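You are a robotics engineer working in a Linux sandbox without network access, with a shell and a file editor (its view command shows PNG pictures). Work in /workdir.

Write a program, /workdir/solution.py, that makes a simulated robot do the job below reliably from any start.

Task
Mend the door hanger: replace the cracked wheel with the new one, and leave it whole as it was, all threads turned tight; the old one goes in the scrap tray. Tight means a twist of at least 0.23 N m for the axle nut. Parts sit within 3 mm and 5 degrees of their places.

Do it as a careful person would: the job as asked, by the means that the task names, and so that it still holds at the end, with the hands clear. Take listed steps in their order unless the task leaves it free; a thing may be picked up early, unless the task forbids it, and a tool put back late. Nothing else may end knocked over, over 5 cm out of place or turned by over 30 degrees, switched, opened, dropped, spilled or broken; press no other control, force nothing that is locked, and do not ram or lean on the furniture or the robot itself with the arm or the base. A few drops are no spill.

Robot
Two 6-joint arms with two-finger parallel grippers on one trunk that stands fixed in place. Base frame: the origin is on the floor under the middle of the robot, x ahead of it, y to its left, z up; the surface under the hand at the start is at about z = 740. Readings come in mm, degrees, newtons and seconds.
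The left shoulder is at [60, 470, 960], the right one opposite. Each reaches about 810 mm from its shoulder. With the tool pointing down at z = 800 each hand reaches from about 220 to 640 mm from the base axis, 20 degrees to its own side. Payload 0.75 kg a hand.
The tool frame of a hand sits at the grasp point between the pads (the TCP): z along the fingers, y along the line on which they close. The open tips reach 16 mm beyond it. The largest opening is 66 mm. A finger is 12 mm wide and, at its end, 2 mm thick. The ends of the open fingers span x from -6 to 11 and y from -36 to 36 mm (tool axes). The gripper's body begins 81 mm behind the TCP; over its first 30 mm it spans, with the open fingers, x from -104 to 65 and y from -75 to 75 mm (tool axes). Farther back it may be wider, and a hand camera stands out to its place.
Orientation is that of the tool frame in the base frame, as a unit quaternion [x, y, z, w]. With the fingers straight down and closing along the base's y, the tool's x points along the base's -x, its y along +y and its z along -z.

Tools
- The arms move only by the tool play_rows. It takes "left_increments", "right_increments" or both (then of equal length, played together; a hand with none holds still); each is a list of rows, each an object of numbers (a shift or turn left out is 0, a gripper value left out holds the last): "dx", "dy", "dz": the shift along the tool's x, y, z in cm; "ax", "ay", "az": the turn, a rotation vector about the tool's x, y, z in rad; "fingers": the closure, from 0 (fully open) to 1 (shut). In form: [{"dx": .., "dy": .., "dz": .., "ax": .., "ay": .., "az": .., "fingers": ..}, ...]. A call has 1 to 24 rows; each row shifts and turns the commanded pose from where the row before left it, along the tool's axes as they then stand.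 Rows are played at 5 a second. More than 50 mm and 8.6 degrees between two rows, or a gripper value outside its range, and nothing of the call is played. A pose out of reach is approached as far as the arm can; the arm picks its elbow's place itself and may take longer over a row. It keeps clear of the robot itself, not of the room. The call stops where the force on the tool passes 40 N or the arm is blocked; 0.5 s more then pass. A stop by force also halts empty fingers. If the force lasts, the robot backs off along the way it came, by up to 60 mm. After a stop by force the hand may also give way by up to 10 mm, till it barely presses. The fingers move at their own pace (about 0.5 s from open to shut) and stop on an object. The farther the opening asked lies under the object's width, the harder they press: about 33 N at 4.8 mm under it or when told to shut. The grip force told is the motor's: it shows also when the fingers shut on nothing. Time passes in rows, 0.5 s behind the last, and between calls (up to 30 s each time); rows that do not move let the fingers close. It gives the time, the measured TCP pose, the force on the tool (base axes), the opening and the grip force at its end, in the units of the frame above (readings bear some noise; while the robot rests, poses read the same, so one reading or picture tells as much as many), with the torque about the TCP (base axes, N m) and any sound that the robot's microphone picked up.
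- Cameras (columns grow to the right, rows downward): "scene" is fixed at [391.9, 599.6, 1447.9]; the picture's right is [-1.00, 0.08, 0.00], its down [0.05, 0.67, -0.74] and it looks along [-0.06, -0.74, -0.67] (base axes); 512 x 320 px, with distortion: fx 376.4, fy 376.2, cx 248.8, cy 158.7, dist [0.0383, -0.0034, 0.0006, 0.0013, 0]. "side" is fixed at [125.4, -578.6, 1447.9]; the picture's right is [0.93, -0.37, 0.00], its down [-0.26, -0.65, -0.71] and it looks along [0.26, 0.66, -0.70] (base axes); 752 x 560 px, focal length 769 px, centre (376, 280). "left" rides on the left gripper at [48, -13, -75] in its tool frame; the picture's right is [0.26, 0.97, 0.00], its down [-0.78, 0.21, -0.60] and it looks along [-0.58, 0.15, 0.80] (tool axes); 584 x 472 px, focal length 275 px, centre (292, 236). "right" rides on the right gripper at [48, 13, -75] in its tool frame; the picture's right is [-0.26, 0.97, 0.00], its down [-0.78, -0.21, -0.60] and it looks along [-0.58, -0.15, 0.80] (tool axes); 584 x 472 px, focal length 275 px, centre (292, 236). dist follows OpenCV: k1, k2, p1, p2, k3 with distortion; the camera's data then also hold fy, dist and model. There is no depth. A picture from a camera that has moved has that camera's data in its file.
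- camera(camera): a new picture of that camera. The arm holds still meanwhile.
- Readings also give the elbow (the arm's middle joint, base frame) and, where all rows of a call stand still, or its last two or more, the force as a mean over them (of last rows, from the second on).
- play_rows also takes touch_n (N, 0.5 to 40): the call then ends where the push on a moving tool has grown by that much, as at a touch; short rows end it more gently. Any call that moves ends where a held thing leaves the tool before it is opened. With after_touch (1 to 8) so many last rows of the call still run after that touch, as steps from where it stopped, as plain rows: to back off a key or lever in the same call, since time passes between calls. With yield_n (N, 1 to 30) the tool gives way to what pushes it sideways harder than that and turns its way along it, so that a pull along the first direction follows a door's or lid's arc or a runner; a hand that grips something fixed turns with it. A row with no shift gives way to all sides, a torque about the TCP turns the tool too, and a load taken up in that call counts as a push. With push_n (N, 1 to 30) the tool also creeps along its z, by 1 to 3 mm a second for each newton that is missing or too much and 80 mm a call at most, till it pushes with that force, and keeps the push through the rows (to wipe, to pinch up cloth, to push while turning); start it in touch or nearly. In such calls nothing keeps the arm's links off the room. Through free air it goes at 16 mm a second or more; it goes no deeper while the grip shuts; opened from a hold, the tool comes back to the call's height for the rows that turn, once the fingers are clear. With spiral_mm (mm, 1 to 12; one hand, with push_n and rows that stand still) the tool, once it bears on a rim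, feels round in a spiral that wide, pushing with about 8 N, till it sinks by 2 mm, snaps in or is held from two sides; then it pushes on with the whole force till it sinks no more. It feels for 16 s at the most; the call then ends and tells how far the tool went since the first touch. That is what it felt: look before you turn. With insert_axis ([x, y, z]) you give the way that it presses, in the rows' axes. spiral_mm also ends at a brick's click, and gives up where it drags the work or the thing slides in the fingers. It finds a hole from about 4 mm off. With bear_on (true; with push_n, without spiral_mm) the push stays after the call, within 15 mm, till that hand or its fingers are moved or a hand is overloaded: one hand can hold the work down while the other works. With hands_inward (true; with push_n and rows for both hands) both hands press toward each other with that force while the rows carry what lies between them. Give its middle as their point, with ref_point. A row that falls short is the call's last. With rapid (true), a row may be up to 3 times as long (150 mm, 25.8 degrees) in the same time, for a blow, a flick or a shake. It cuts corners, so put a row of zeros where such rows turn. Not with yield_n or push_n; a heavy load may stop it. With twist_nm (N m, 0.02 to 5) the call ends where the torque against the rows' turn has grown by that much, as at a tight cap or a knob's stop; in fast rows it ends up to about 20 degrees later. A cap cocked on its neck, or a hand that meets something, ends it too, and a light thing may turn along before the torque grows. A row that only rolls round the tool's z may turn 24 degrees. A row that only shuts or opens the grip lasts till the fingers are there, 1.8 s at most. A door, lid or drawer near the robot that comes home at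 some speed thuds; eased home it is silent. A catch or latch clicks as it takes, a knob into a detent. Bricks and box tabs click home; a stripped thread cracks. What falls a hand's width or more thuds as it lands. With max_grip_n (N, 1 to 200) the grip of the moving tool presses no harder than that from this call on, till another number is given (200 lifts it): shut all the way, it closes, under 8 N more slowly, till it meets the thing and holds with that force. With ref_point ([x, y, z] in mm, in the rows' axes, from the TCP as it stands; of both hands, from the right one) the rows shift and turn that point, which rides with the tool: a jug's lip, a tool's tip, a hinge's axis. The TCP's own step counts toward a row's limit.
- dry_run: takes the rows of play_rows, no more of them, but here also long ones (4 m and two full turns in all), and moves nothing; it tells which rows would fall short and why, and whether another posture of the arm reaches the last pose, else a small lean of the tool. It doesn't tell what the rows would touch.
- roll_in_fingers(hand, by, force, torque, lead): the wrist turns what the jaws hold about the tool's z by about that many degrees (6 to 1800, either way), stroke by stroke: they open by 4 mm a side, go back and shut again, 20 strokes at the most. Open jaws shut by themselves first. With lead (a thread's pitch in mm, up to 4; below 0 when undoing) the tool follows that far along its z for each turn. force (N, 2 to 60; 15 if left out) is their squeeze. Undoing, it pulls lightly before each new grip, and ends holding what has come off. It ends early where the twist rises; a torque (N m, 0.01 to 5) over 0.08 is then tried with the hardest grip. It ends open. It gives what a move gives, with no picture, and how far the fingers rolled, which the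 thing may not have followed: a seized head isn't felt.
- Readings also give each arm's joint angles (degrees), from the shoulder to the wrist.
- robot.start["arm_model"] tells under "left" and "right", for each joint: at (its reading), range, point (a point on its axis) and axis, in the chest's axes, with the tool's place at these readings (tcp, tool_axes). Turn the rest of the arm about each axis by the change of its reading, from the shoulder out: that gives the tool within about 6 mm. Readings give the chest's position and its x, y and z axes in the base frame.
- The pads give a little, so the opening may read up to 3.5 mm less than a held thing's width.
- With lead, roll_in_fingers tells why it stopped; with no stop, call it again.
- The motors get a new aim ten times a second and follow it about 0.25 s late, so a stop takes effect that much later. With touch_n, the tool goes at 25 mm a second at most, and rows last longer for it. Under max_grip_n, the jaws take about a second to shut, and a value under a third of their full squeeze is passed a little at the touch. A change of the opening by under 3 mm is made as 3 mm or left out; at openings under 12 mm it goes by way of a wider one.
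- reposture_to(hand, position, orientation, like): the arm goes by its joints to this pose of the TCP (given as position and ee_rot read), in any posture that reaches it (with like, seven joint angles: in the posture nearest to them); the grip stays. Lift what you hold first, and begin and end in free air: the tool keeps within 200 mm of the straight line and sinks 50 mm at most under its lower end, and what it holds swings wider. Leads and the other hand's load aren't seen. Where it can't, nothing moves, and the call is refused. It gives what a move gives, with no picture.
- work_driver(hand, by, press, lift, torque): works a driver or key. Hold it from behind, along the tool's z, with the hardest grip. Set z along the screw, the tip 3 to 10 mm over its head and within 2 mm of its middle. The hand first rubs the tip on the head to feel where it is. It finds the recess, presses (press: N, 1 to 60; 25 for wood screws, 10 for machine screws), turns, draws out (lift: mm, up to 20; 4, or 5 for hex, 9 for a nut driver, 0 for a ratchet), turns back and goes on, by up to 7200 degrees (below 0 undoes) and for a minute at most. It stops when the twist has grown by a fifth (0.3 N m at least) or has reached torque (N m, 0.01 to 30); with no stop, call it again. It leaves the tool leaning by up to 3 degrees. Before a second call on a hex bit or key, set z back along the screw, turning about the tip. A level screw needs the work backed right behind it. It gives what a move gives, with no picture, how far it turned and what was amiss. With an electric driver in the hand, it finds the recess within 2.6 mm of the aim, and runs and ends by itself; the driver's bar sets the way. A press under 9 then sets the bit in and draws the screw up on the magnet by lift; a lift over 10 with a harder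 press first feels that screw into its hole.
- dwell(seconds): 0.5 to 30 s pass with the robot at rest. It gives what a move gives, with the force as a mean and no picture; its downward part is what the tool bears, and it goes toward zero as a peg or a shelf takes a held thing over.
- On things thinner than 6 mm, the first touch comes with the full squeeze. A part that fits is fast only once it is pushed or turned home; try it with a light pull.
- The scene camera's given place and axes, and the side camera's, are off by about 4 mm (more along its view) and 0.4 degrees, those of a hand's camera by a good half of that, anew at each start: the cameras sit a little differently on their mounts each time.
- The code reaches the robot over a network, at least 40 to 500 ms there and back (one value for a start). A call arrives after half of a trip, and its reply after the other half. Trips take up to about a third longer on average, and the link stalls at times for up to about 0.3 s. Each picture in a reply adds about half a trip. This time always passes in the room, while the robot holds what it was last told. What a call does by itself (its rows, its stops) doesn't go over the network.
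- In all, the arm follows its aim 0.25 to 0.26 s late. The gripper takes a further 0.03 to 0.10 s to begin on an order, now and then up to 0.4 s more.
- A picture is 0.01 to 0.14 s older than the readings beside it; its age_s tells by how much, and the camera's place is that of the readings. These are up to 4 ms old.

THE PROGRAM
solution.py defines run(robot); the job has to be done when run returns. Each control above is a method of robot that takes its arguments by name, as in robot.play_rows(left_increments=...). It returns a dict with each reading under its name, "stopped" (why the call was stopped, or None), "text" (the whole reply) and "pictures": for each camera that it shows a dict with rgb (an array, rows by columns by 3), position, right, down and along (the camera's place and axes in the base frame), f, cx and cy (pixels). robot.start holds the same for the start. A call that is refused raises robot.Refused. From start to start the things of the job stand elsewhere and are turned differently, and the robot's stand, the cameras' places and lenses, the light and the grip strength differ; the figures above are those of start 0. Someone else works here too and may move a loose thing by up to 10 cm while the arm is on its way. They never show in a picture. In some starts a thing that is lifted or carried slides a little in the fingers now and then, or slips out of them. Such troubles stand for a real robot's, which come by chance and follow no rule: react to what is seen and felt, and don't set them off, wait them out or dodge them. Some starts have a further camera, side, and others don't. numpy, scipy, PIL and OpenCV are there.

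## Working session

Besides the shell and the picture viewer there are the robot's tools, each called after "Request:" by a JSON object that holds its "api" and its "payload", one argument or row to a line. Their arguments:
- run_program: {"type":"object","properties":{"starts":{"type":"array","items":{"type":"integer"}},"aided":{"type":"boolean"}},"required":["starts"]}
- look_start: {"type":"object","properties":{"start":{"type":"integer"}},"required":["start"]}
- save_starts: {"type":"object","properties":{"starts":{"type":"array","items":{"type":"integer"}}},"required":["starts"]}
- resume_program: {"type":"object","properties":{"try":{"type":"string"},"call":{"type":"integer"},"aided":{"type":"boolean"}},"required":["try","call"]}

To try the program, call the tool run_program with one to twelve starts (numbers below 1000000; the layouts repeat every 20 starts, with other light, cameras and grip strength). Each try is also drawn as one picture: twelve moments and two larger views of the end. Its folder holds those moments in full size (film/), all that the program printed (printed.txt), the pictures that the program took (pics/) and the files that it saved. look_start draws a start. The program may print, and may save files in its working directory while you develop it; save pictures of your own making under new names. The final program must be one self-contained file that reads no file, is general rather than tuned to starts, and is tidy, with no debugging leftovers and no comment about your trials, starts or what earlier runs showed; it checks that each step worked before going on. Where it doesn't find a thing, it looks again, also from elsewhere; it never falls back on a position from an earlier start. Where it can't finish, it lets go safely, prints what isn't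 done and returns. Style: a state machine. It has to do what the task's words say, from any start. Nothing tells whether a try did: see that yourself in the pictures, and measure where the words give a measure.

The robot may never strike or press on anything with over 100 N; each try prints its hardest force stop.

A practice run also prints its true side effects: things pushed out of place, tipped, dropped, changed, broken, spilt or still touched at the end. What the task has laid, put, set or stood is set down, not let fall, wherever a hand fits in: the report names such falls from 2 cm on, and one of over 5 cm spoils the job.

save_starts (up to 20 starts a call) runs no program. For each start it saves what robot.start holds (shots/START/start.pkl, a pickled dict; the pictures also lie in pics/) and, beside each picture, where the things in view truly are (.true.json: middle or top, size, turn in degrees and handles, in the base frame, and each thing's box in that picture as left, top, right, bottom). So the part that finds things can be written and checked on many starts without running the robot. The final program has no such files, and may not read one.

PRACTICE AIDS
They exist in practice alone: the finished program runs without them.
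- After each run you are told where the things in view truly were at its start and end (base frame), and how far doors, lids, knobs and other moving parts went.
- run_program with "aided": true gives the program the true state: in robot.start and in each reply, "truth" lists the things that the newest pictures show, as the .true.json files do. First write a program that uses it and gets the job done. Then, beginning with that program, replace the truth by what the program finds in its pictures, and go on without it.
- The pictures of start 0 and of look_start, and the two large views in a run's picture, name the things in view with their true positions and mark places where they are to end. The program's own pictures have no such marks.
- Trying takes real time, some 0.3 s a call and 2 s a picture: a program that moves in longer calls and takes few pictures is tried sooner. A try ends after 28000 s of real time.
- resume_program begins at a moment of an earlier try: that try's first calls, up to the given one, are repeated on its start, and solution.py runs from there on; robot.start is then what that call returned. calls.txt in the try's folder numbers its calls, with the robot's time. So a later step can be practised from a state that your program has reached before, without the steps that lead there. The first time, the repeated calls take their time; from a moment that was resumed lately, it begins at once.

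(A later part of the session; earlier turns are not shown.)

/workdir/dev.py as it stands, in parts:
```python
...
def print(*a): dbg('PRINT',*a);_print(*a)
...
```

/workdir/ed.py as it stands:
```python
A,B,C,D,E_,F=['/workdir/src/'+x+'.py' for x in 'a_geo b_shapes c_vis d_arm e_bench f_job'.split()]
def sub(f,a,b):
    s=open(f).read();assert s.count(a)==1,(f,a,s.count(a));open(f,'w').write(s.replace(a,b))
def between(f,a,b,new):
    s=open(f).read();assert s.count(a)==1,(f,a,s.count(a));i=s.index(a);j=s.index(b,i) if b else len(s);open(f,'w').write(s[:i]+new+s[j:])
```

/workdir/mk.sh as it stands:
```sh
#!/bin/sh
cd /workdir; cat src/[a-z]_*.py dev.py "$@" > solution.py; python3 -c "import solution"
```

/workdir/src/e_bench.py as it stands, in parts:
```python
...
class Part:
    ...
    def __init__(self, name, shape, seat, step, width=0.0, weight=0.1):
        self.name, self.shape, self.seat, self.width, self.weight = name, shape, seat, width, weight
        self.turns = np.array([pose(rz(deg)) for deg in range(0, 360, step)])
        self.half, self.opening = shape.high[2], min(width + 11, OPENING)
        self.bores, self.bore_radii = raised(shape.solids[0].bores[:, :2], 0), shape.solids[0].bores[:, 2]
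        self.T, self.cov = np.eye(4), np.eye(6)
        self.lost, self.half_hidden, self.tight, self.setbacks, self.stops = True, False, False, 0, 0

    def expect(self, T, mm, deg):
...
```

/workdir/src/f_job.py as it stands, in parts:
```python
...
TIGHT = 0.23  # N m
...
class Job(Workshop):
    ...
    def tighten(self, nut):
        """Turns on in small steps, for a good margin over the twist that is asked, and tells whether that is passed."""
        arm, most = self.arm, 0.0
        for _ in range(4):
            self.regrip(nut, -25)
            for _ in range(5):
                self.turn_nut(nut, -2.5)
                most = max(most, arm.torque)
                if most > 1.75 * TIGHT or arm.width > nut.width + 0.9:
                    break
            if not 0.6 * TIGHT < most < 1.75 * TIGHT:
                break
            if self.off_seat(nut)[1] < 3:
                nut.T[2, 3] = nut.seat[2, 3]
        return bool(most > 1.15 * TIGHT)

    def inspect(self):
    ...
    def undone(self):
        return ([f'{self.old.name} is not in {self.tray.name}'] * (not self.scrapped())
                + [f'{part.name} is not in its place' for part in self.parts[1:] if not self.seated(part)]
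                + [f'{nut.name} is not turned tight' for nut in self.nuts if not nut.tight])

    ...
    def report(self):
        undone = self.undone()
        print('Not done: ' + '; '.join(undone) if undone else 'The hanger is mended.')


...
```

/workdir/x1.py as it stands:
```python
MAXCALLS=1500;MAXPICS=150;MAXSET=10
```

Request:
{"api": "run_program", "payload": {
  "starts": [200,201,202,203,204,205,206,207,208,209]
}}

```text
start 200: the program ran to its end; ended at 1036 s after 490 calls; force stops 0; side effects: none; picture: runs/036_start200/film.png
truly, at the start (base frame, mm): new wheel middle [397.0, -204.0, 751.0], turned 19.0 degrees; cheek plate middle [470.0, -177.0, 818.0], turned -90.0 degrees; axle nut middle [470.0, -145.0, 826.0], turned -90.0 degrees; axle nut middle [470.0, -209.0, 826.0], turned -90.0 degrees; cracked wheel middle [470.0, -145.0, 794.0], turned -90.0 degrees; scrap top [355.0, 138.0, 744.0], turned -96.0 degrees; scrap tray middle [355.0, 138.0, 754.0], turned -96.0 degrees; hanger strap middle [470.0, -93.0, 801.0], turned -90.0 degrees; combination spanner middle [283.0, -180.0, 757.0], turned -88.0 degrees; star knob middle [340.0, 249.0, 754.0], turned 0.0 degrees; spanner rest middle [283.0, -180.0, 747.0], turned -88.0 degrees; bolt guide middle [480.0, -460.0, 751.0], turned -84.0 degrees; brass liner middle [420.0, 259.0, 762.0], turned 0.0 degrees; nylon liner middle [348.0, -470.0, 748.0], turned -115.0 degrees; thumb nut middle [267.0, 242.0, 749.0], turned 0.0 degrees; drill bushing middle [480.0, 259.0, 763.0], turned 0.0 degrees
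truly, at the end (base frame, mm): new wheel middle [471.0, -144.0, 794.0], turned 19.0 degrees; cheek plate middle [472.0, -177.0, 818.0], turned -90.0 degrees; axle nut middle [471.0, -145.0, 826.0], turned 77.0 degrees; axle nut middle [472.0, -209.0, 826.0], turned 17.0 degrees; cracked wheel middle [355.0, 138.0, 755.0], turned -91.0 degrees; scrap top [355.0, 139.0, 744.0], turned -96.0 degrees; star knob middle [340.0, 329.0, 754.0], turned 0.0 degrees; keeper bar middle [305.0, 445.0, 751.0], turned -78.0 degrees; thick washer middle [270.0, 365.0, 744.0], turned 0.0 degrees; thick washer middle [270.0, 305.0, 744.0], turned 0.0 degrees; brass liner middle [420.0, 321.0, 762.0], turned 0.0 degrees; nylon liner middle [348.0, -470.0, 748.0], turned -115.0 degrees; star knob middle [340.0, 249.0, 754.0], turned 0.0 degrees; thumb nut middle [267.0, 242.0, 749.0], turned 0.0 degrees; brass liner middle [420.0, 259.0, 762.0], turned 0.0 degrees; drill bushing middle [480.0, 321.0, 763.0], turned 0.0 degrees
The hanger is mended.

start 201: the program ran to its end; ended at 1314 s after 570 calls; force stops 0; side effects: none; picture: runs/036_start201/film.png
truly, at the start (base frame, mm): new wheel middle [310.0, -262.0, 751.0], turned -91.0 degrees; cheek plate middle [470.0, -77.0, 818.0], turned -90.0 degrees; axle nut middle [470.0, -45.0, 826.0], turned -90.0 degrees; axle nut middle [470.0, -109.0, 826.0], turned -90.0 degrees; cracked wheel middle [470.0, -45.0, 794.0], turned -90.0 degrees; scrap top [326.0, 188.0, 744.0], turned -117.0 degrees; scrap tray middle [326.0, 188.0, 754.0], turned -117.0 degrees; hanger strap middle [470.0, 7.0, 801.0], turned -90.0 degrees; brass liner middle [420.0, 359.0, 762.0], turned 0.0 degrees; star knob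 middle [340.0, 349.0, 754.0], turned 0.0 degrees; combination spanner middle [354.0, -53.0, 757.0], turned -87.0 degrees; drill bushing middle [480.0, 359.0, 763.0], turned 0.0 degrees; spanner rest middle [354.0, -53.0, 747.0], turned -87.0 degrees; thumb nut middle [267.0, 342.0, 749.0], turned 0.0 degrees; stop pin middle [540.0, 359.0, 772.0], turned 0.0 degrees; brass liner middle [420.0, 421.0, 762.0], turned 0.0 degrees
truly, at the end (base frame, mm): new wheel middle [471.0, -44.0, 794.0], turned 122.0 degrees; cheek plate middle [471.0, -76.0, 818.0], turned -91.0 degrees; axle nut middle [471.0, -45.0, 826.0], turned 62.0 degrees; axle nut middle [471.0, -109.0, 826.0], turned 134.0 degrees; cracked wheel middle [324.0, 187.0, 755.0], turned -104.0 degrees; scrap top [322.0, 188.0, 744.0], turned -116.0 degrees; star knob middle [340.0, 349.0, 754.0], turned 0.0 degrees; thumb nut middle [267.0, 342.0, 749.0], turned 0.0 degrees; nylon liner middle [348.0, -370.0, 748.0], turned -115.0 degrees; brass liner middle [420.0, 359.0, 762.0], turned 0.0 degrees; rubber buffer middle [290.0, -470.0, 749.0], turned 0.0 degrees; brass liner middle [420.0, 421.0, 762.0], turned 0.0 degrees; nylon liner middle [360.0, -445.0, 748.0], turned -75.0 degrees; drill bushing middle [480.0, 359.0, 763.0], turned 0.0 degrees; drill bushing middle [480.0, 421.0, 763.0], turned 0.0 degrees; bolt guide middle [480.0, -360.0, 751.0], turned -84.0 degrees
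Setback in pick: the fingers did not close on the cheek plate
The hanger is mended.

start 202: the program ran to its end; ended at 1186 s after 577 calls; force stops 1, the hardest at 40 N; side effects: none; picture: runs/036_start202/film.png
truly, at the start (base frame, mm): new wheel middle [418.0, -280.0, 751.0], turned -167.0 degrees; cheek plate middle [470.0, -77.0, 818.0], turned -90.0 degrees; axle nut middle [470.0, -45.0, 826.0], turned -90.0 degrees; axle nut middle [470.0, -109.0, 826.0], turned -90.0 degrees; cracked wheel middle [470.0, -45.0, 794.0], turned -90.0 degrees; scrap top [358.0, 241.0, 744.0], turned -79.0 degrees; combination spanner middle [315.0, -94.0, 757.0], turned -109.0 degrees; spanner rest middle [315.0, -94.0, 747.0], turned -109.0 degrees; hanger strap middle [470.0, 7.0, 801.0], turned -90.0 degrees; scrap tray middle [358.0, 241.0, 754.0], turned -79.0 degrees; star knob middle [340.0, 349.0, 754.0], turned 0.0 degrees; thumb nut middle [267.0, 342.0, 749.0], turned 0.0 degrees; brass liner middle [420.0, 359.0, 762.0], turned 0.0 degrees; nylon liner middle [348.0, -370.0, 748.0], turned -115.0 degrees; drill bushing middle [480.0, 359.0, 763.0], turned 0.0 degrees; leaflet middle [670.0, -143.0, 873.0], turned -93.0 degrees
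truly, at the end (base frame, mm): new wheel middle [469.0, -45.0, 794.0], turned 75.0 degrees; cheek plate middle [468.0, -76.0, 818.0], turned -91.0 degrees; axle nut middle [469.0, -45.0, 826.0], turned -167.0 degrees; axle nut middle [468.0, -109.0, 826.0], turned 75.0 degrees; cracked wheel middle [358.0, 245.0, 755.0], turned -45.0 degrees; scrap top [358.0, 246.0, 744.0], turned -79.0 degrees; star knob middle [340.0, 349.0, 754.0], turned 0.0 degrees; thumb nut middle [267.0, 342.0, 749.0], turned 0.0 degrees; star knob middle [340.0, 429.0, 754.0], turned 0.0 degrees; thick washer middle [270.0, 405.0, 744.0], turned 0.0 degrees; nylon liner middle [348.0, -370.0, 748.0], turned -115.0 degrees; brass liner middle [420.0, 359.0, 762.0], turned 0.0 degrees; brass liner middle [420.0, 421.0, 762.0], turned 0.0 degrees; rubber buffer middle [290.0, -470.0, 749.0], turned 0.0 degrees; nylon liner middle [360.0, -445.0, 748.0], turned -75.0 degrees; thick washer middle [270.0, 465.0, 744.0], turned 0.0 degrees
Setback in start_nut: stopped in row 4 (right hand): the force on the tool passed its limit at 40 N (the readings are from after the stop); the commanded pose is now the measured one
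The hanger is mended.

start 203: the program ran to its end; ended at 1116 s after 519 calls; force stops 0; side effects: none; picture: runs/036_start203/film.png
truly, at the start (base frame, mm): new wheel middle [416.0, -343.0, 751.0], turned -125.0 degrees; cheek plate middle [520.0, -127.0, 818.0], turned -90.0 degrees; axle nut middle [520.0, -95.0, 826.0], turned -90.0 degrees; axle nut middle [520.0, -159.0, 826.0], turned -90.0 degrees; cracked wheel middle [520.0, -95.0, 794.0], turned -90.0 degrees; scrap top [334.0, 152.0, 744.0], turned -71.0 degrees; scrap tray middle [334.0, 152.0, 754.0], turned -71.0 degrees; combination spanner middle [417.0, -112.0, 757.0], turned -64.0 degrees; spanner rest middle [416.0, -113.0, 747.0], turned -64.0 degrees; hanger strap middle [520.0, -43.0, 801.0], turned -90.0 degrees; star knob middle [390.0, 299.0, 754.0], turned 0.0 degrees; thumb nut middle [317.0, 292.0, 749.0], turned 0.0 degrees; brass liner middle [470.0, 309.0, 762.0], turned 0.0 degrees; drill bushing middle [530.0, 309.0, 763.0], turned 0.0 degrees; thick washer middle [320.0, 355.0, 744.0], turned 0.0 degrees; star knob middle [390.0, 379.0, 754.0], turned 0.0 degrees
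truly, at the end (base frame, mm): new wheel middle [520.0, -96.0, 794.0], turned -164.0 degrees; cheek plate middle [519.0, -128.0, 818.0], turned -91.0 degrees; axle nut middle [519.0, -95.0, 826.0], turned -165.0 degrees; axle nut middle [519.0, -159.0, 826.0], turned 16.0 degrees; cracked wheel middle [335.0, 151.0, 755.0], turned -71.0 degrees; scrap top [334.0, 152.0, 744.0], turned -71.0 degrees; star knob middle [390.0, 379.0, 754.0], turned 0.0 degrees; thumb nut middle [317.0, 292.0, 749.0], turned 0.0 degrees; star knob middle [390.0, 299.0, 754.0], turned 0.0 degrees; nylon liner middle [398.0, -420.0, 748.0], turned -115.0 degrees; keeper bar middle [355.0, 495.0, 751.0], turned -78.0 degrees; brass liner middle [470.0, 371.0, 762.0], turned 0.0 degrees; rubber buffer middle [340.0, -520.0, 749.0], turned 0.0 degrees; brass liner middle [470.0, 309.0, 762.0], turned 0.0 degrees; nylon liner middle [410.0, -495.0, 748.0], turned -75.0 degrees; drill bushing middle [530.0, 371.0, 763.0], turned 0.0 degrees
Setback in fit: the cheek plate sticks above its seat
The hanger is mended.

start 204: the program ran to its end; ended at 1263 s after 577 calls; force stops 0; side effects: none; picture: runs/036_start204/film.png
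truly, at the start (base frame, mm): new wheel middle [575.0, 32.0, 751.0], turned 74.0 degrees; cheek plate middle [470.0, -77.0, 818.0], turned -90.0 degrees; axle nut middle [470.0, -45.0, 826.0], turned -90.0 degrees; axle nut middle [470.0, -109.0, 826.0], turned -90.0 degrees; cracked wheel middle [470.0, -45.0, 794.0], turned -90.0 degrees; scrap top [354.0, 218.0, 744.0], turned -66.0 degrees; scrap tray middle [354.0, 218.0, 754.0], turned -66.0 degrees; hanger strap middle [470.0, 7.0, 801.0], turned -90.0 degrees; combination spanner middle [341.0, -79.0, 757.0], turned -80.0 degrees; spanner rest middle [341.0, -79.0, 747.0], turned -80.0 degrees; star knob middle [340.0, 349.0, 754.0], turned 0.0 degrees; thumb nut middle [267.0, 342.0, 749.0], turned 0.0 degrees; brass liner middle [420.0, 359.0, 762.0], turned 0.0 degrees; drill bushing middle [480.0, 359.0, 763.0], turned 0.0 degrees; thick washer middle [270.0, 405.0, 744.0], turned 0.0 degrees; stop pin middle [540.0, 359.0, 772.0], turned 0.0 degrees
truly, at the end (base frame, mm): new wheel middle [470.0, -45.0, 794.0], turned 64.0 degrees; cheek plate middle [470.0, -77.0, 818.0], turned -91.0 degrees; axle nut middle [470.0, -45.0, 826.0], turned 76.0 degrees; axle nut middle [469.0, -109.0, 826.0], turned 16.0 degrees; cracked wheel middle [356.0, 217.0, 755.0], turned -164.0 degrees; scrap top [356.0, 218.0, 744.0], turned -66.0 degrees; star knob middle [340.0, 349.0, 754.0], turned 0.0 degrees; star knob middle [340.0, 429.0, 754.0], turned 0.0 degrees; thumb nut middle [267.0, 342.0, 749.0], turned 0.0 degrees; thick washer middle [270.0, 405.0, 744.0], turned 0.0 degrees; brass liner middle [420.0, 359.0, 762.0], turned 0.0 degrees; brass liner middle [420.0, 421.0, 762.0], turned 0.0 degrees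; nylon liner middle [348.0, -370.0, 748.0], turned -115.0 degrees; rubber buffer middle [290.0, -470.0, 749.0], turned 0.0 degrees; thick washer middle [270.0, 465.0, 744.0], turned 0.0 degrees; nylon liner middle [360.0, -445.0, 748.0], turned -75.0 degrees
Setback in carry: stopped in row 7 (right hand): the held thing left the tool; the commanded pose is now the measured one
Setback in pick: stopped in row 9 (right hand): the held thing left the tool; the commanded pose is now the measured one
Setback in pick: stopped in row 8 (right hand): the held thing left the tool; the commanded pose is now the measured one
The hanger is mended.

start 205: the program ran to its end; ended at 1108 s after 520 calls; force stops 0; side effects: none; picture: runs/036_start205/film.png
truly, at the start (base frame, mm): brass collar middle [470.0, -45.0, 779.0], turned -90.0 degrees; new wheel middle [560.0, -69.0, 751.0], turned -178.0 degrees; brass collar middle [470.0, -45.0, 809.0], turned -90.0 degrees; cheek plate middle [470.0, -77.0, 818.0], turned -90.0 degrees; axle nut middle [470.0, -45.0, 826.0], turned -90.0 degrees; axle nut middle [470.0, -109.0, 826.0], turned -90.0 degrees; cracked wheel middle [470.0, -45.0, 794.0], turned -90.0 degrees; scrap top [356.0, 138.0, 744.0], turned -114.0 degrees; scrap tray middle [356.0, 138.0, 754.0], turned -114.0 degrees; combination spanner middle [314.0, -70.0, 757.0], turned -90.0 degrees; spanner rest middle [314.0, -70.0, 747.0], turned -90.0 degrees; hanger strap middle [470.0, 7.0, 801.0], turned -90.0 degrees; star knob middle [340.0, 349.0, 754.0], turned 0.0 degrees; thumb nut middle [267.0, 342.0, 749.0], turned 0.0 degrees; brass liner middle [420.0, 359.0, 762.0], turned 0.0 degrees; nylon liner middle [348.0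, -370.0, 748.0], turned -115.0 degrees
truly, at the end (base frame, mm): brass collar middle [469.0, -45.0, 779.0], turned -91.0 degrees; new wheel middle [469.0, -45.0, 794.0], turned -178.0 degrees; brass collar middle [469.0, -45.0, 809.0], turned -64.0 degrees; cheek plate middle [468.0, -78.0, 818.0], turned -91.0 degrees; axle nut middle [469.0, -45.0, 826.0], turned 137.0 degrees; axle nut middle [468.0, -109.0, 826.0], turned 136.0 degrees; cracked wheel middle [358.0, 138.0, 755.0], turned -96.0 degrees; scrap top [356.0, 140.0, 744.0], turned -114.0 degrees; star knob middle [340.0, 349.0, 754.0], turned 0.0 degrees; star knob middle [340.0, 429.0, 754.0], turned 0.0 degrees; thumb nut middle [267.0, 342.0, 749.0], turned 0.0 degrees; nylon liner middle [348.0, -370.0, 748.0], turned -115.0 degrees; thick washer middle [270.0, 405.0, 744.0], turned 0.0 degrees; rubber buffer middle [290.0, -470.0, 749.0], turned 0.0 degrees; brass liner middle [420.0, 359.0, 762.0], turned 0.0 degrees; nylon liner middle [360.0, -445.0, 748.0], turned -75.0 degrees
Setback in carry: stopped in row 6 (right hand): the held thing left the tool; the commanded pose is now the measured one
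The hanger is mended.

start 206: the program ran to its end; ended at 1113 s after 507 calls; force stops 0; side effects: none; picture: runs/036_start206/film.png
truly, at the start (base frame, mm): new wheel middle [322.0, -224.0, 751.0], turned 172.0 degrees; cheek plate middle [470.0, -77.0, 818.0], turned -90.0 degrees; axle nut middle [470.0, -45.0, 826.0], turned -90.0 degrees; axle nut middle [470.0, -109.0, 826.0], turned -90.0 degrees; cracked wheel middle [470.0, -45.0, 794.0], turned -90.0 degrees; scrap top [369.0, 194.0, 744.0], turned -99.0 degrees; scrap tray middle [369.0, 194.0, 754.0], turned -99.0 degrees; combination spanner middle [356.0, -43.0, 757.0], turned -60.0 degrees; spanner rest middle [356.0, -43.0, 747.0], turned -60.0 degrees; hanger strap middle [470.0, 7.0, 801.0], turned -90.0 degrees; star knob middle [340.0, 349.0, 754.0], turned 0.0 degrees; brass liner middle [420.0, 359.0, 762.0], turned 0.0 degrees; drill bushing middle [480.0, 359.0, 763.0], turned 0.0 degrees; thumb nut middle [267.0, 342.0, 749.0], turned 0.0 degrees; stop pin middle [540.0, 359.0, 772.0], turned 0.0 degrees; brass liner middle [420.0, 421.0, 762.0], turned 0.0 degrees
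truly, at the end (base frame, mm): new wheel middle [471.0, -45.0, 794.0], turned 52.0 degrees; cheek plate middle [472.0, -76.0, 818.0], turned -90.0 degrees; axle nut middle [471.0, -45.0, 826.0], turned 61.0 degrees; axle nut middle [471.0, -109.0, 826.0], turned 16.0 degrees; cracked wheel middle [369.0, 193.0, 755.0], turned -90.0 degrees; scrap top [369.0, 193.0, 744.0], turned -99.0 degrees; star knob middle [340.0, 349.0, 754.0], turned 0.0 degrees; star knob middle [340.0, 429.0, 754.0], turned 0.0 degrees; thumb nut middle [267.0, 342.0, 749.0], turned 0.0 degrees; thick washer middle [270.0, 405.0, 744.0], turned 0.0 degrees; brass liner middle [420.0, 359.0, 762.0], turned 0.0 degrees; nylon liner middle [348.0, -370.0, 748.0], turned -115.0 degrees; brass liner middle [420.0, 421.0, 762.0], turned 0.0 degrees; rubber buffer middle [290.0, -470.0, 749.0], turned 0.0 degrees; thick washer middle [270.0, 465.0, 744.0], turned 0.0 degrees; nylon liner middle [360.0, -445.0, 748.0], turned -75.0 degrees
The hanger is mended.

start 207: the program ran to its end; ended at 1061 s after 509 calls; force stops 0; side effects: none; picture: runs/036_start207/film.png
truly, at the start (base frame, mm): new wheel middle [400.0, -324.0, 751.0], turned -95.0 degrees; cheek plate middle [470.0, -177.0, 818.0], turned -90.0 degrees; axle nut middle [470.0, -145.0, 826.0], turned -90.0 degrees; axle nut middle [470.0, -209.0, 826.0], turned -90.0 degrees; cracked wheel middle [470.0, -145.0, 794.0], turned -90.0 degrees; scrap top [338.0, 113.0, 744.0], turned -107.0 degrees; combination spanner middle [360.0, -154.0, 757.0], turned -71.0 degrees; scrap tray middle [338.0, 113.0, 754.0], turned -107.0 degrees; spanner rest middle [360.0, -154.0, 747.0], turned -71.0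 degrees; nylon liner middle [348.0, -470.0, 748.0], turned -115.0 degrees; bolt guide middle [480.0, -460.0, 751.0], turned -84.0 degrees; hanger strap middle [470.0, -93.0, 801.0], turned -90.0 degrees; star knob middle [340.0, 249.0, 754.0], turned 0.0 degrees; brass liner middle [420.0, 259.0, 762.0], turned 0.0 degrees; thumb nut middle [267.0, 242.0, 749.0], turned 0.0 degrees; bolt guide middle [490.0, -525.0, 751.0], turned -94.0 degrees
truly, at the end (base frame, mm): new wheel middle [470.0, -146.0, 794.0], turned -89.0 degrees; brass collar middle [470.0, -146.0, 809.0], turned -98.0 degrees; cheek plate middle [470.0, -178.0, 818.0], turned -90.0 degrees; axle nut middle [471.0, -145.0, 826.0], turned 76.0 degrees; axle nut middle [471.0, -209.0, 826.0], turned 78.0 degrees; cracked wheel middle [339.0, 113.0, 755.0], turned 61.0 degrees; scrap top [338.0, 113.0, 744.0], turned -107.0 degrees; star knob middle [340.0, 329.0, 754.0], turned 0.0 degrees; keeper bar middle [305.0, 445.0, 751.0], turned -78.0 degrees; thick washer middle [270.0, 365.0, 744.0], turned 0.0 degrees; thick washer middle [270.0, 305.0, 744.0], turned 0.0 degrees; brass liner middle [420.0, 321.0, 762.0], turned 0.0 degrees; nylon liner middle [348.0, -470.0, 748.0], turned -115.0 degrees; star knob middle [340.0, 249.0, 754.0], turned 0.0 degrees; thumb nut middle [267.0, 242.0, 749.0], turned 0.0 degrees; brass liner middle [420.0, 259.0, 762.0], turned 0.0 degrees
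The hanger is mended.

start 208: the program ran to its end; ended at 1250 s after 545 calls; force stops 2, the hardest at 50 N; side effects: none; picture: runs/036_start208/film.png
truly, at the start (base frame, mm): new wheel middle [460.0, -281.0, 751.0], turned 172.0 degrees; cheek plate middle [520.0, -127.0, 818.0], turned -90.0 degrees; axle nut middle [520.0, -95.0, 826.0], turned -90.0 degrees; axle nut middle [520.0, -159.0, 826.0], turned -90.0 degrees; cracked wheel middle [520.0, -95.0, 794.0], turned -90.0 degrees; scrap top [345.0, 119.0, 744.0], turned -87.0 degrees; combination spanner middle [355.0, -134.0, 757.0], turned -72.0 degrees; scrap tray middle [345.0, 119.0, 754.0], turned -87.0 degrees; spanner rest middle [355.0, -134.0, 747.0], turned -72.0 degrees; hanger strap middle [520.0, -43.0, 801.0], turned -90.0 degrees; thumb nut middle [317.0, 292.0, 749.0], turned 0.0 degrees; star knob middle [390.0, 299.0, 754.0], turned 0.0 degrees; brass liner middle [470.0, 309.0, 762.0], turned 0.0 degrees; nylon liner middle [398.0, -420.0, 748.0], turned -115.0 degrees; drill bushing middle [530.0, 309.0, 763.0], turned 0.0 degrees; thick washer middle [320.0, 355.0, 744.0], turned 0.0 degrees
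truly, at the end (base frame, mm): new wheel middle [519.0, -94.0, 794.0], turned 140.0 degrees; brass collar middle [519.0, -94.0, 809.0], turned -85.0 degrees; cheek plate middle [518.0, -126.0, 818.0], turned -90.0 degrees; axle nut middle [519.0, -95.0, 826.0], turned -164.0 degrees; axle nut middle [518.0, -159.0, 826.0], turned 77.0 degrees; cracked wheel middle [343.0, 119.0, 755.0], turned -45.0 degrees; scrap top [342.0, 118.0, 744.0], turned -88.0 degrees; star knob middle [390.0, 379.0, 754.0], turned 0.0 degrees; thick washer middle [320.0, 355.0, 744.0], turned 0.0 degrees; thick washer middle [320.0, 415.0, 744.0], turned 0.0 degrees; thumb nut middle [317.0, 292.0, 749.0], turned 0.0 degrees; star knob middle [390.0, 299.0, 754.0], turned 0.0 degrees; nylon liner middle [398.0, -420.0, 748.0], turned -115.0 degrees; keeper bar middle [355.0, 495.0, 751.0], turned -78.0 degrees; brass liner middle [470.0, 371.0, 762.0], turned 0.0 degrees; rubber buffer middle [340.0, -520.0, 749.0], turned 0.0 degrees
Setback in confirm: stopped in row 7 (right hand): the force on the tool passed its limit at 40 N (the readings are from after the stop); the commanded pose is now the measured one
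Setback in pick: stopped in row 4 (right hand): the force on the tool passed its limit at 50 N (the readings are from after the stop); the commanded pose is now the measured one
Setback in pick: the fingers did not close on the post's nut
The hanger is mended.

start 209: the program ran to its end; ended at 1041 s after 470 calls; force stops 0; side effects: none; picture: runs/036_start209/film.png
truly, at the start (base frame, mm): new wheel middle [501.0, -270.0, 751.0], turned 102.0 degrees; brass collar middle [520.0, -95.0, 809.0], turned -90.0 degrees; cheek plate middle [520.0, -127.0, 818.0], turned -90.0 degrees; axle nut middle [520.0, -95.0, 826.0], turned -90.0 degrees; axle nut middle [520.0, -159.0, 826.0], turned -90.0 degrees; cracked wheel middle [520.0, -95.0, 794.0], turned -90.0 degrees; scrap top [331.0, 118.0, 744.0], turned -95.0 degrees; scrap tray middle [331.0, 118.0, 754.0], turned -95.0 degrees; thumb nut middle [317.0, 292.0, 749.0], turned 0.0 degrees; star knob middle [390.0, 299.0, 754.0], turned 0.0 degrees; combination spanner middle [351.0, -87.0, 757.0], turned -115.0 degrees; spanner rest middle [351.0, -87.0, 747.0], turned -115.0 degrees; hanger strap middle [520.0, -43.0, 801.0], turned -90.0 degrees; thick washer middle [320.0, 355.0, 744.0], turned 0.0 degrees; drill bushing middle [530.0, 309.0, 763.0], turned 0.0 degrees; nylon liner middle [398.0, -420.0, 748.0], turned -115.0 degrees
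truly, at the end (base frame, mm): new wheel middle [520.0, -95.0, 794.0], turned 91.0 degrees; brass collar middle [521.0, -95.0, 809.0], turned -113.0 degrees; cheek plate middle [520.0, -126.0, 818.0], turned -90.0 degrees; axle nut middle [520.0, -95.0, 826.0], turned -163.0 degrees; axle nut middle [520.0, -159.0, 826.0], turned 75.0 degrees; cracked wheel middle [327.0, 120.0, 755.0], turned -43.0 degrees; scrap top [325.0, 120.0, 744.0], turned -97.0 degrees; star knob middle [390.0, 379.0, 754.0], turned 0.0 degrees; thick washer middle [320.0, 355.0, 744.0], turned 0.0 degrees; thick washer middle [320.0, 415.0, 744.0], turned 0.0 degrees; thumb nut middle [317.0, 292.0, 749.0], turned 0.0 degrees; star knob middle [390.0, 299.0, 754.0], turned 0.0 degrees; nylon liner middle [398.0, -420.0, 748.0], turned -115.0 degrees; keeper bar middle [355.0, 495.0, 751.0], turned -78.0 degrees; brass liner middle [470.0, 371.0, 762.0], turned 0.0 degrees; rubber buffer middle [340.0, -520.0, 749.0], turned 0.0 degrees
The hanger is mended.
```

```bash
cd /workdir; cp solution.py old/solution_036.py; ls runs/036_start208 runs/036_start208/pics | head -14; head -c 700 runs/036_start208/calls.txt; echo; grep -n -i "stop\|limit" runs/036_start208/calls.txt | cut -c1-250
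```

```text
runs/036_start208:
calls.txt
film
film.png
pics
printed.txt
solution.py

runs/036_start208/pics:
000_left.json
000_left.png
000_right.json
000_right.png
000_scene.json
1 0.2 s camera
2 0.7 s camera
3 1.1 s camera
4 7.6 s play_rows
5 13.3 s play_rows
6 15.8 s play_rows
7 16.1 s camera
8 22.7 s play_rows
9 23.0 s camera
10 29.3 s play_rows
11 31.9 s play_rows
12 32.2 s camera
13 37.4 s play_rows
14 37.8 s camera
15 44.1 s play_rows
16 45.2 s play_rows
17 51.0 s play_rows
18 52.5 s play_rows
19 52.9 s camera
20 61.1 s play_rows
21 66.2 s play_rows
22 66.5 s camera
23 72.8 s play_rows
24 75.4 s play_rows
25 75.7 s camera
26 81.0 s play_rows
27 81.3 s camera
28 92.0 s play_rows
29 92.3 s camera
30 102.7 s play_rows
31 103.0 s camera
32 107.0 s play_rows
33 107.3 s camera
34 109.8 s play_rows
35 111.9 s play_rows
36 113.8 s play_rows
37 115.6 s play_rows
38 117.
```

View /workdir/runs/036_start208/film.png

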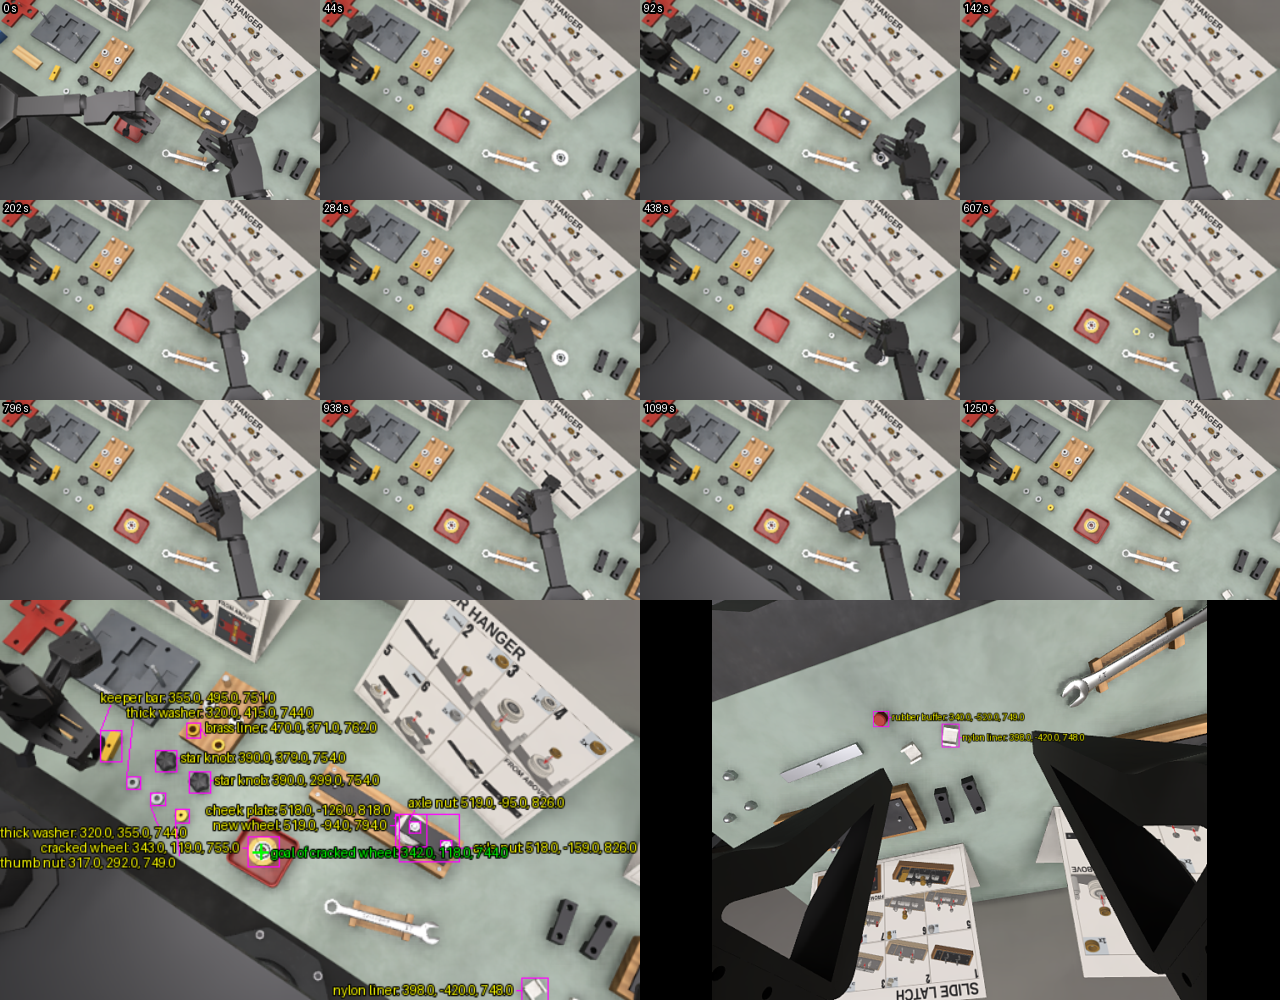

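```bash
cd /workdir && python3 - <<'EOF'
from ed import *
sub(F,"""        return bool(most > 1.15 * TIGHT)
""","""        nut.twist = most
        return bool(most > 1.15 * TIGHT)
""")
sub(E_,"""        self.lost, self.half_hidden, self.tight, self.setbacks, self.stops = True, False, False, 0, 0
""","""        self.lost, self.half_hidden, self.setbacks, self.stops = True, False, 0, 0
        self.tight, self.twist = False, 0.0
""")
sub(F,"""        undone = self.undone()
        print('Not done: ' + '; '.join(undone) if undone else 'The hanger is mended.')
""","""        undone, twists = self.undone(), ' and '.join(f'{nut.name} {nut.twist:.2f} N m' for nut in self.nuts)
        print('Not done: ' + '; '.join(undone) if undone else f'The hanger is mended. Twists: {twists}.')
""")
EOF
./mk.sh x1.py; echo ok
```

```text
ok
```

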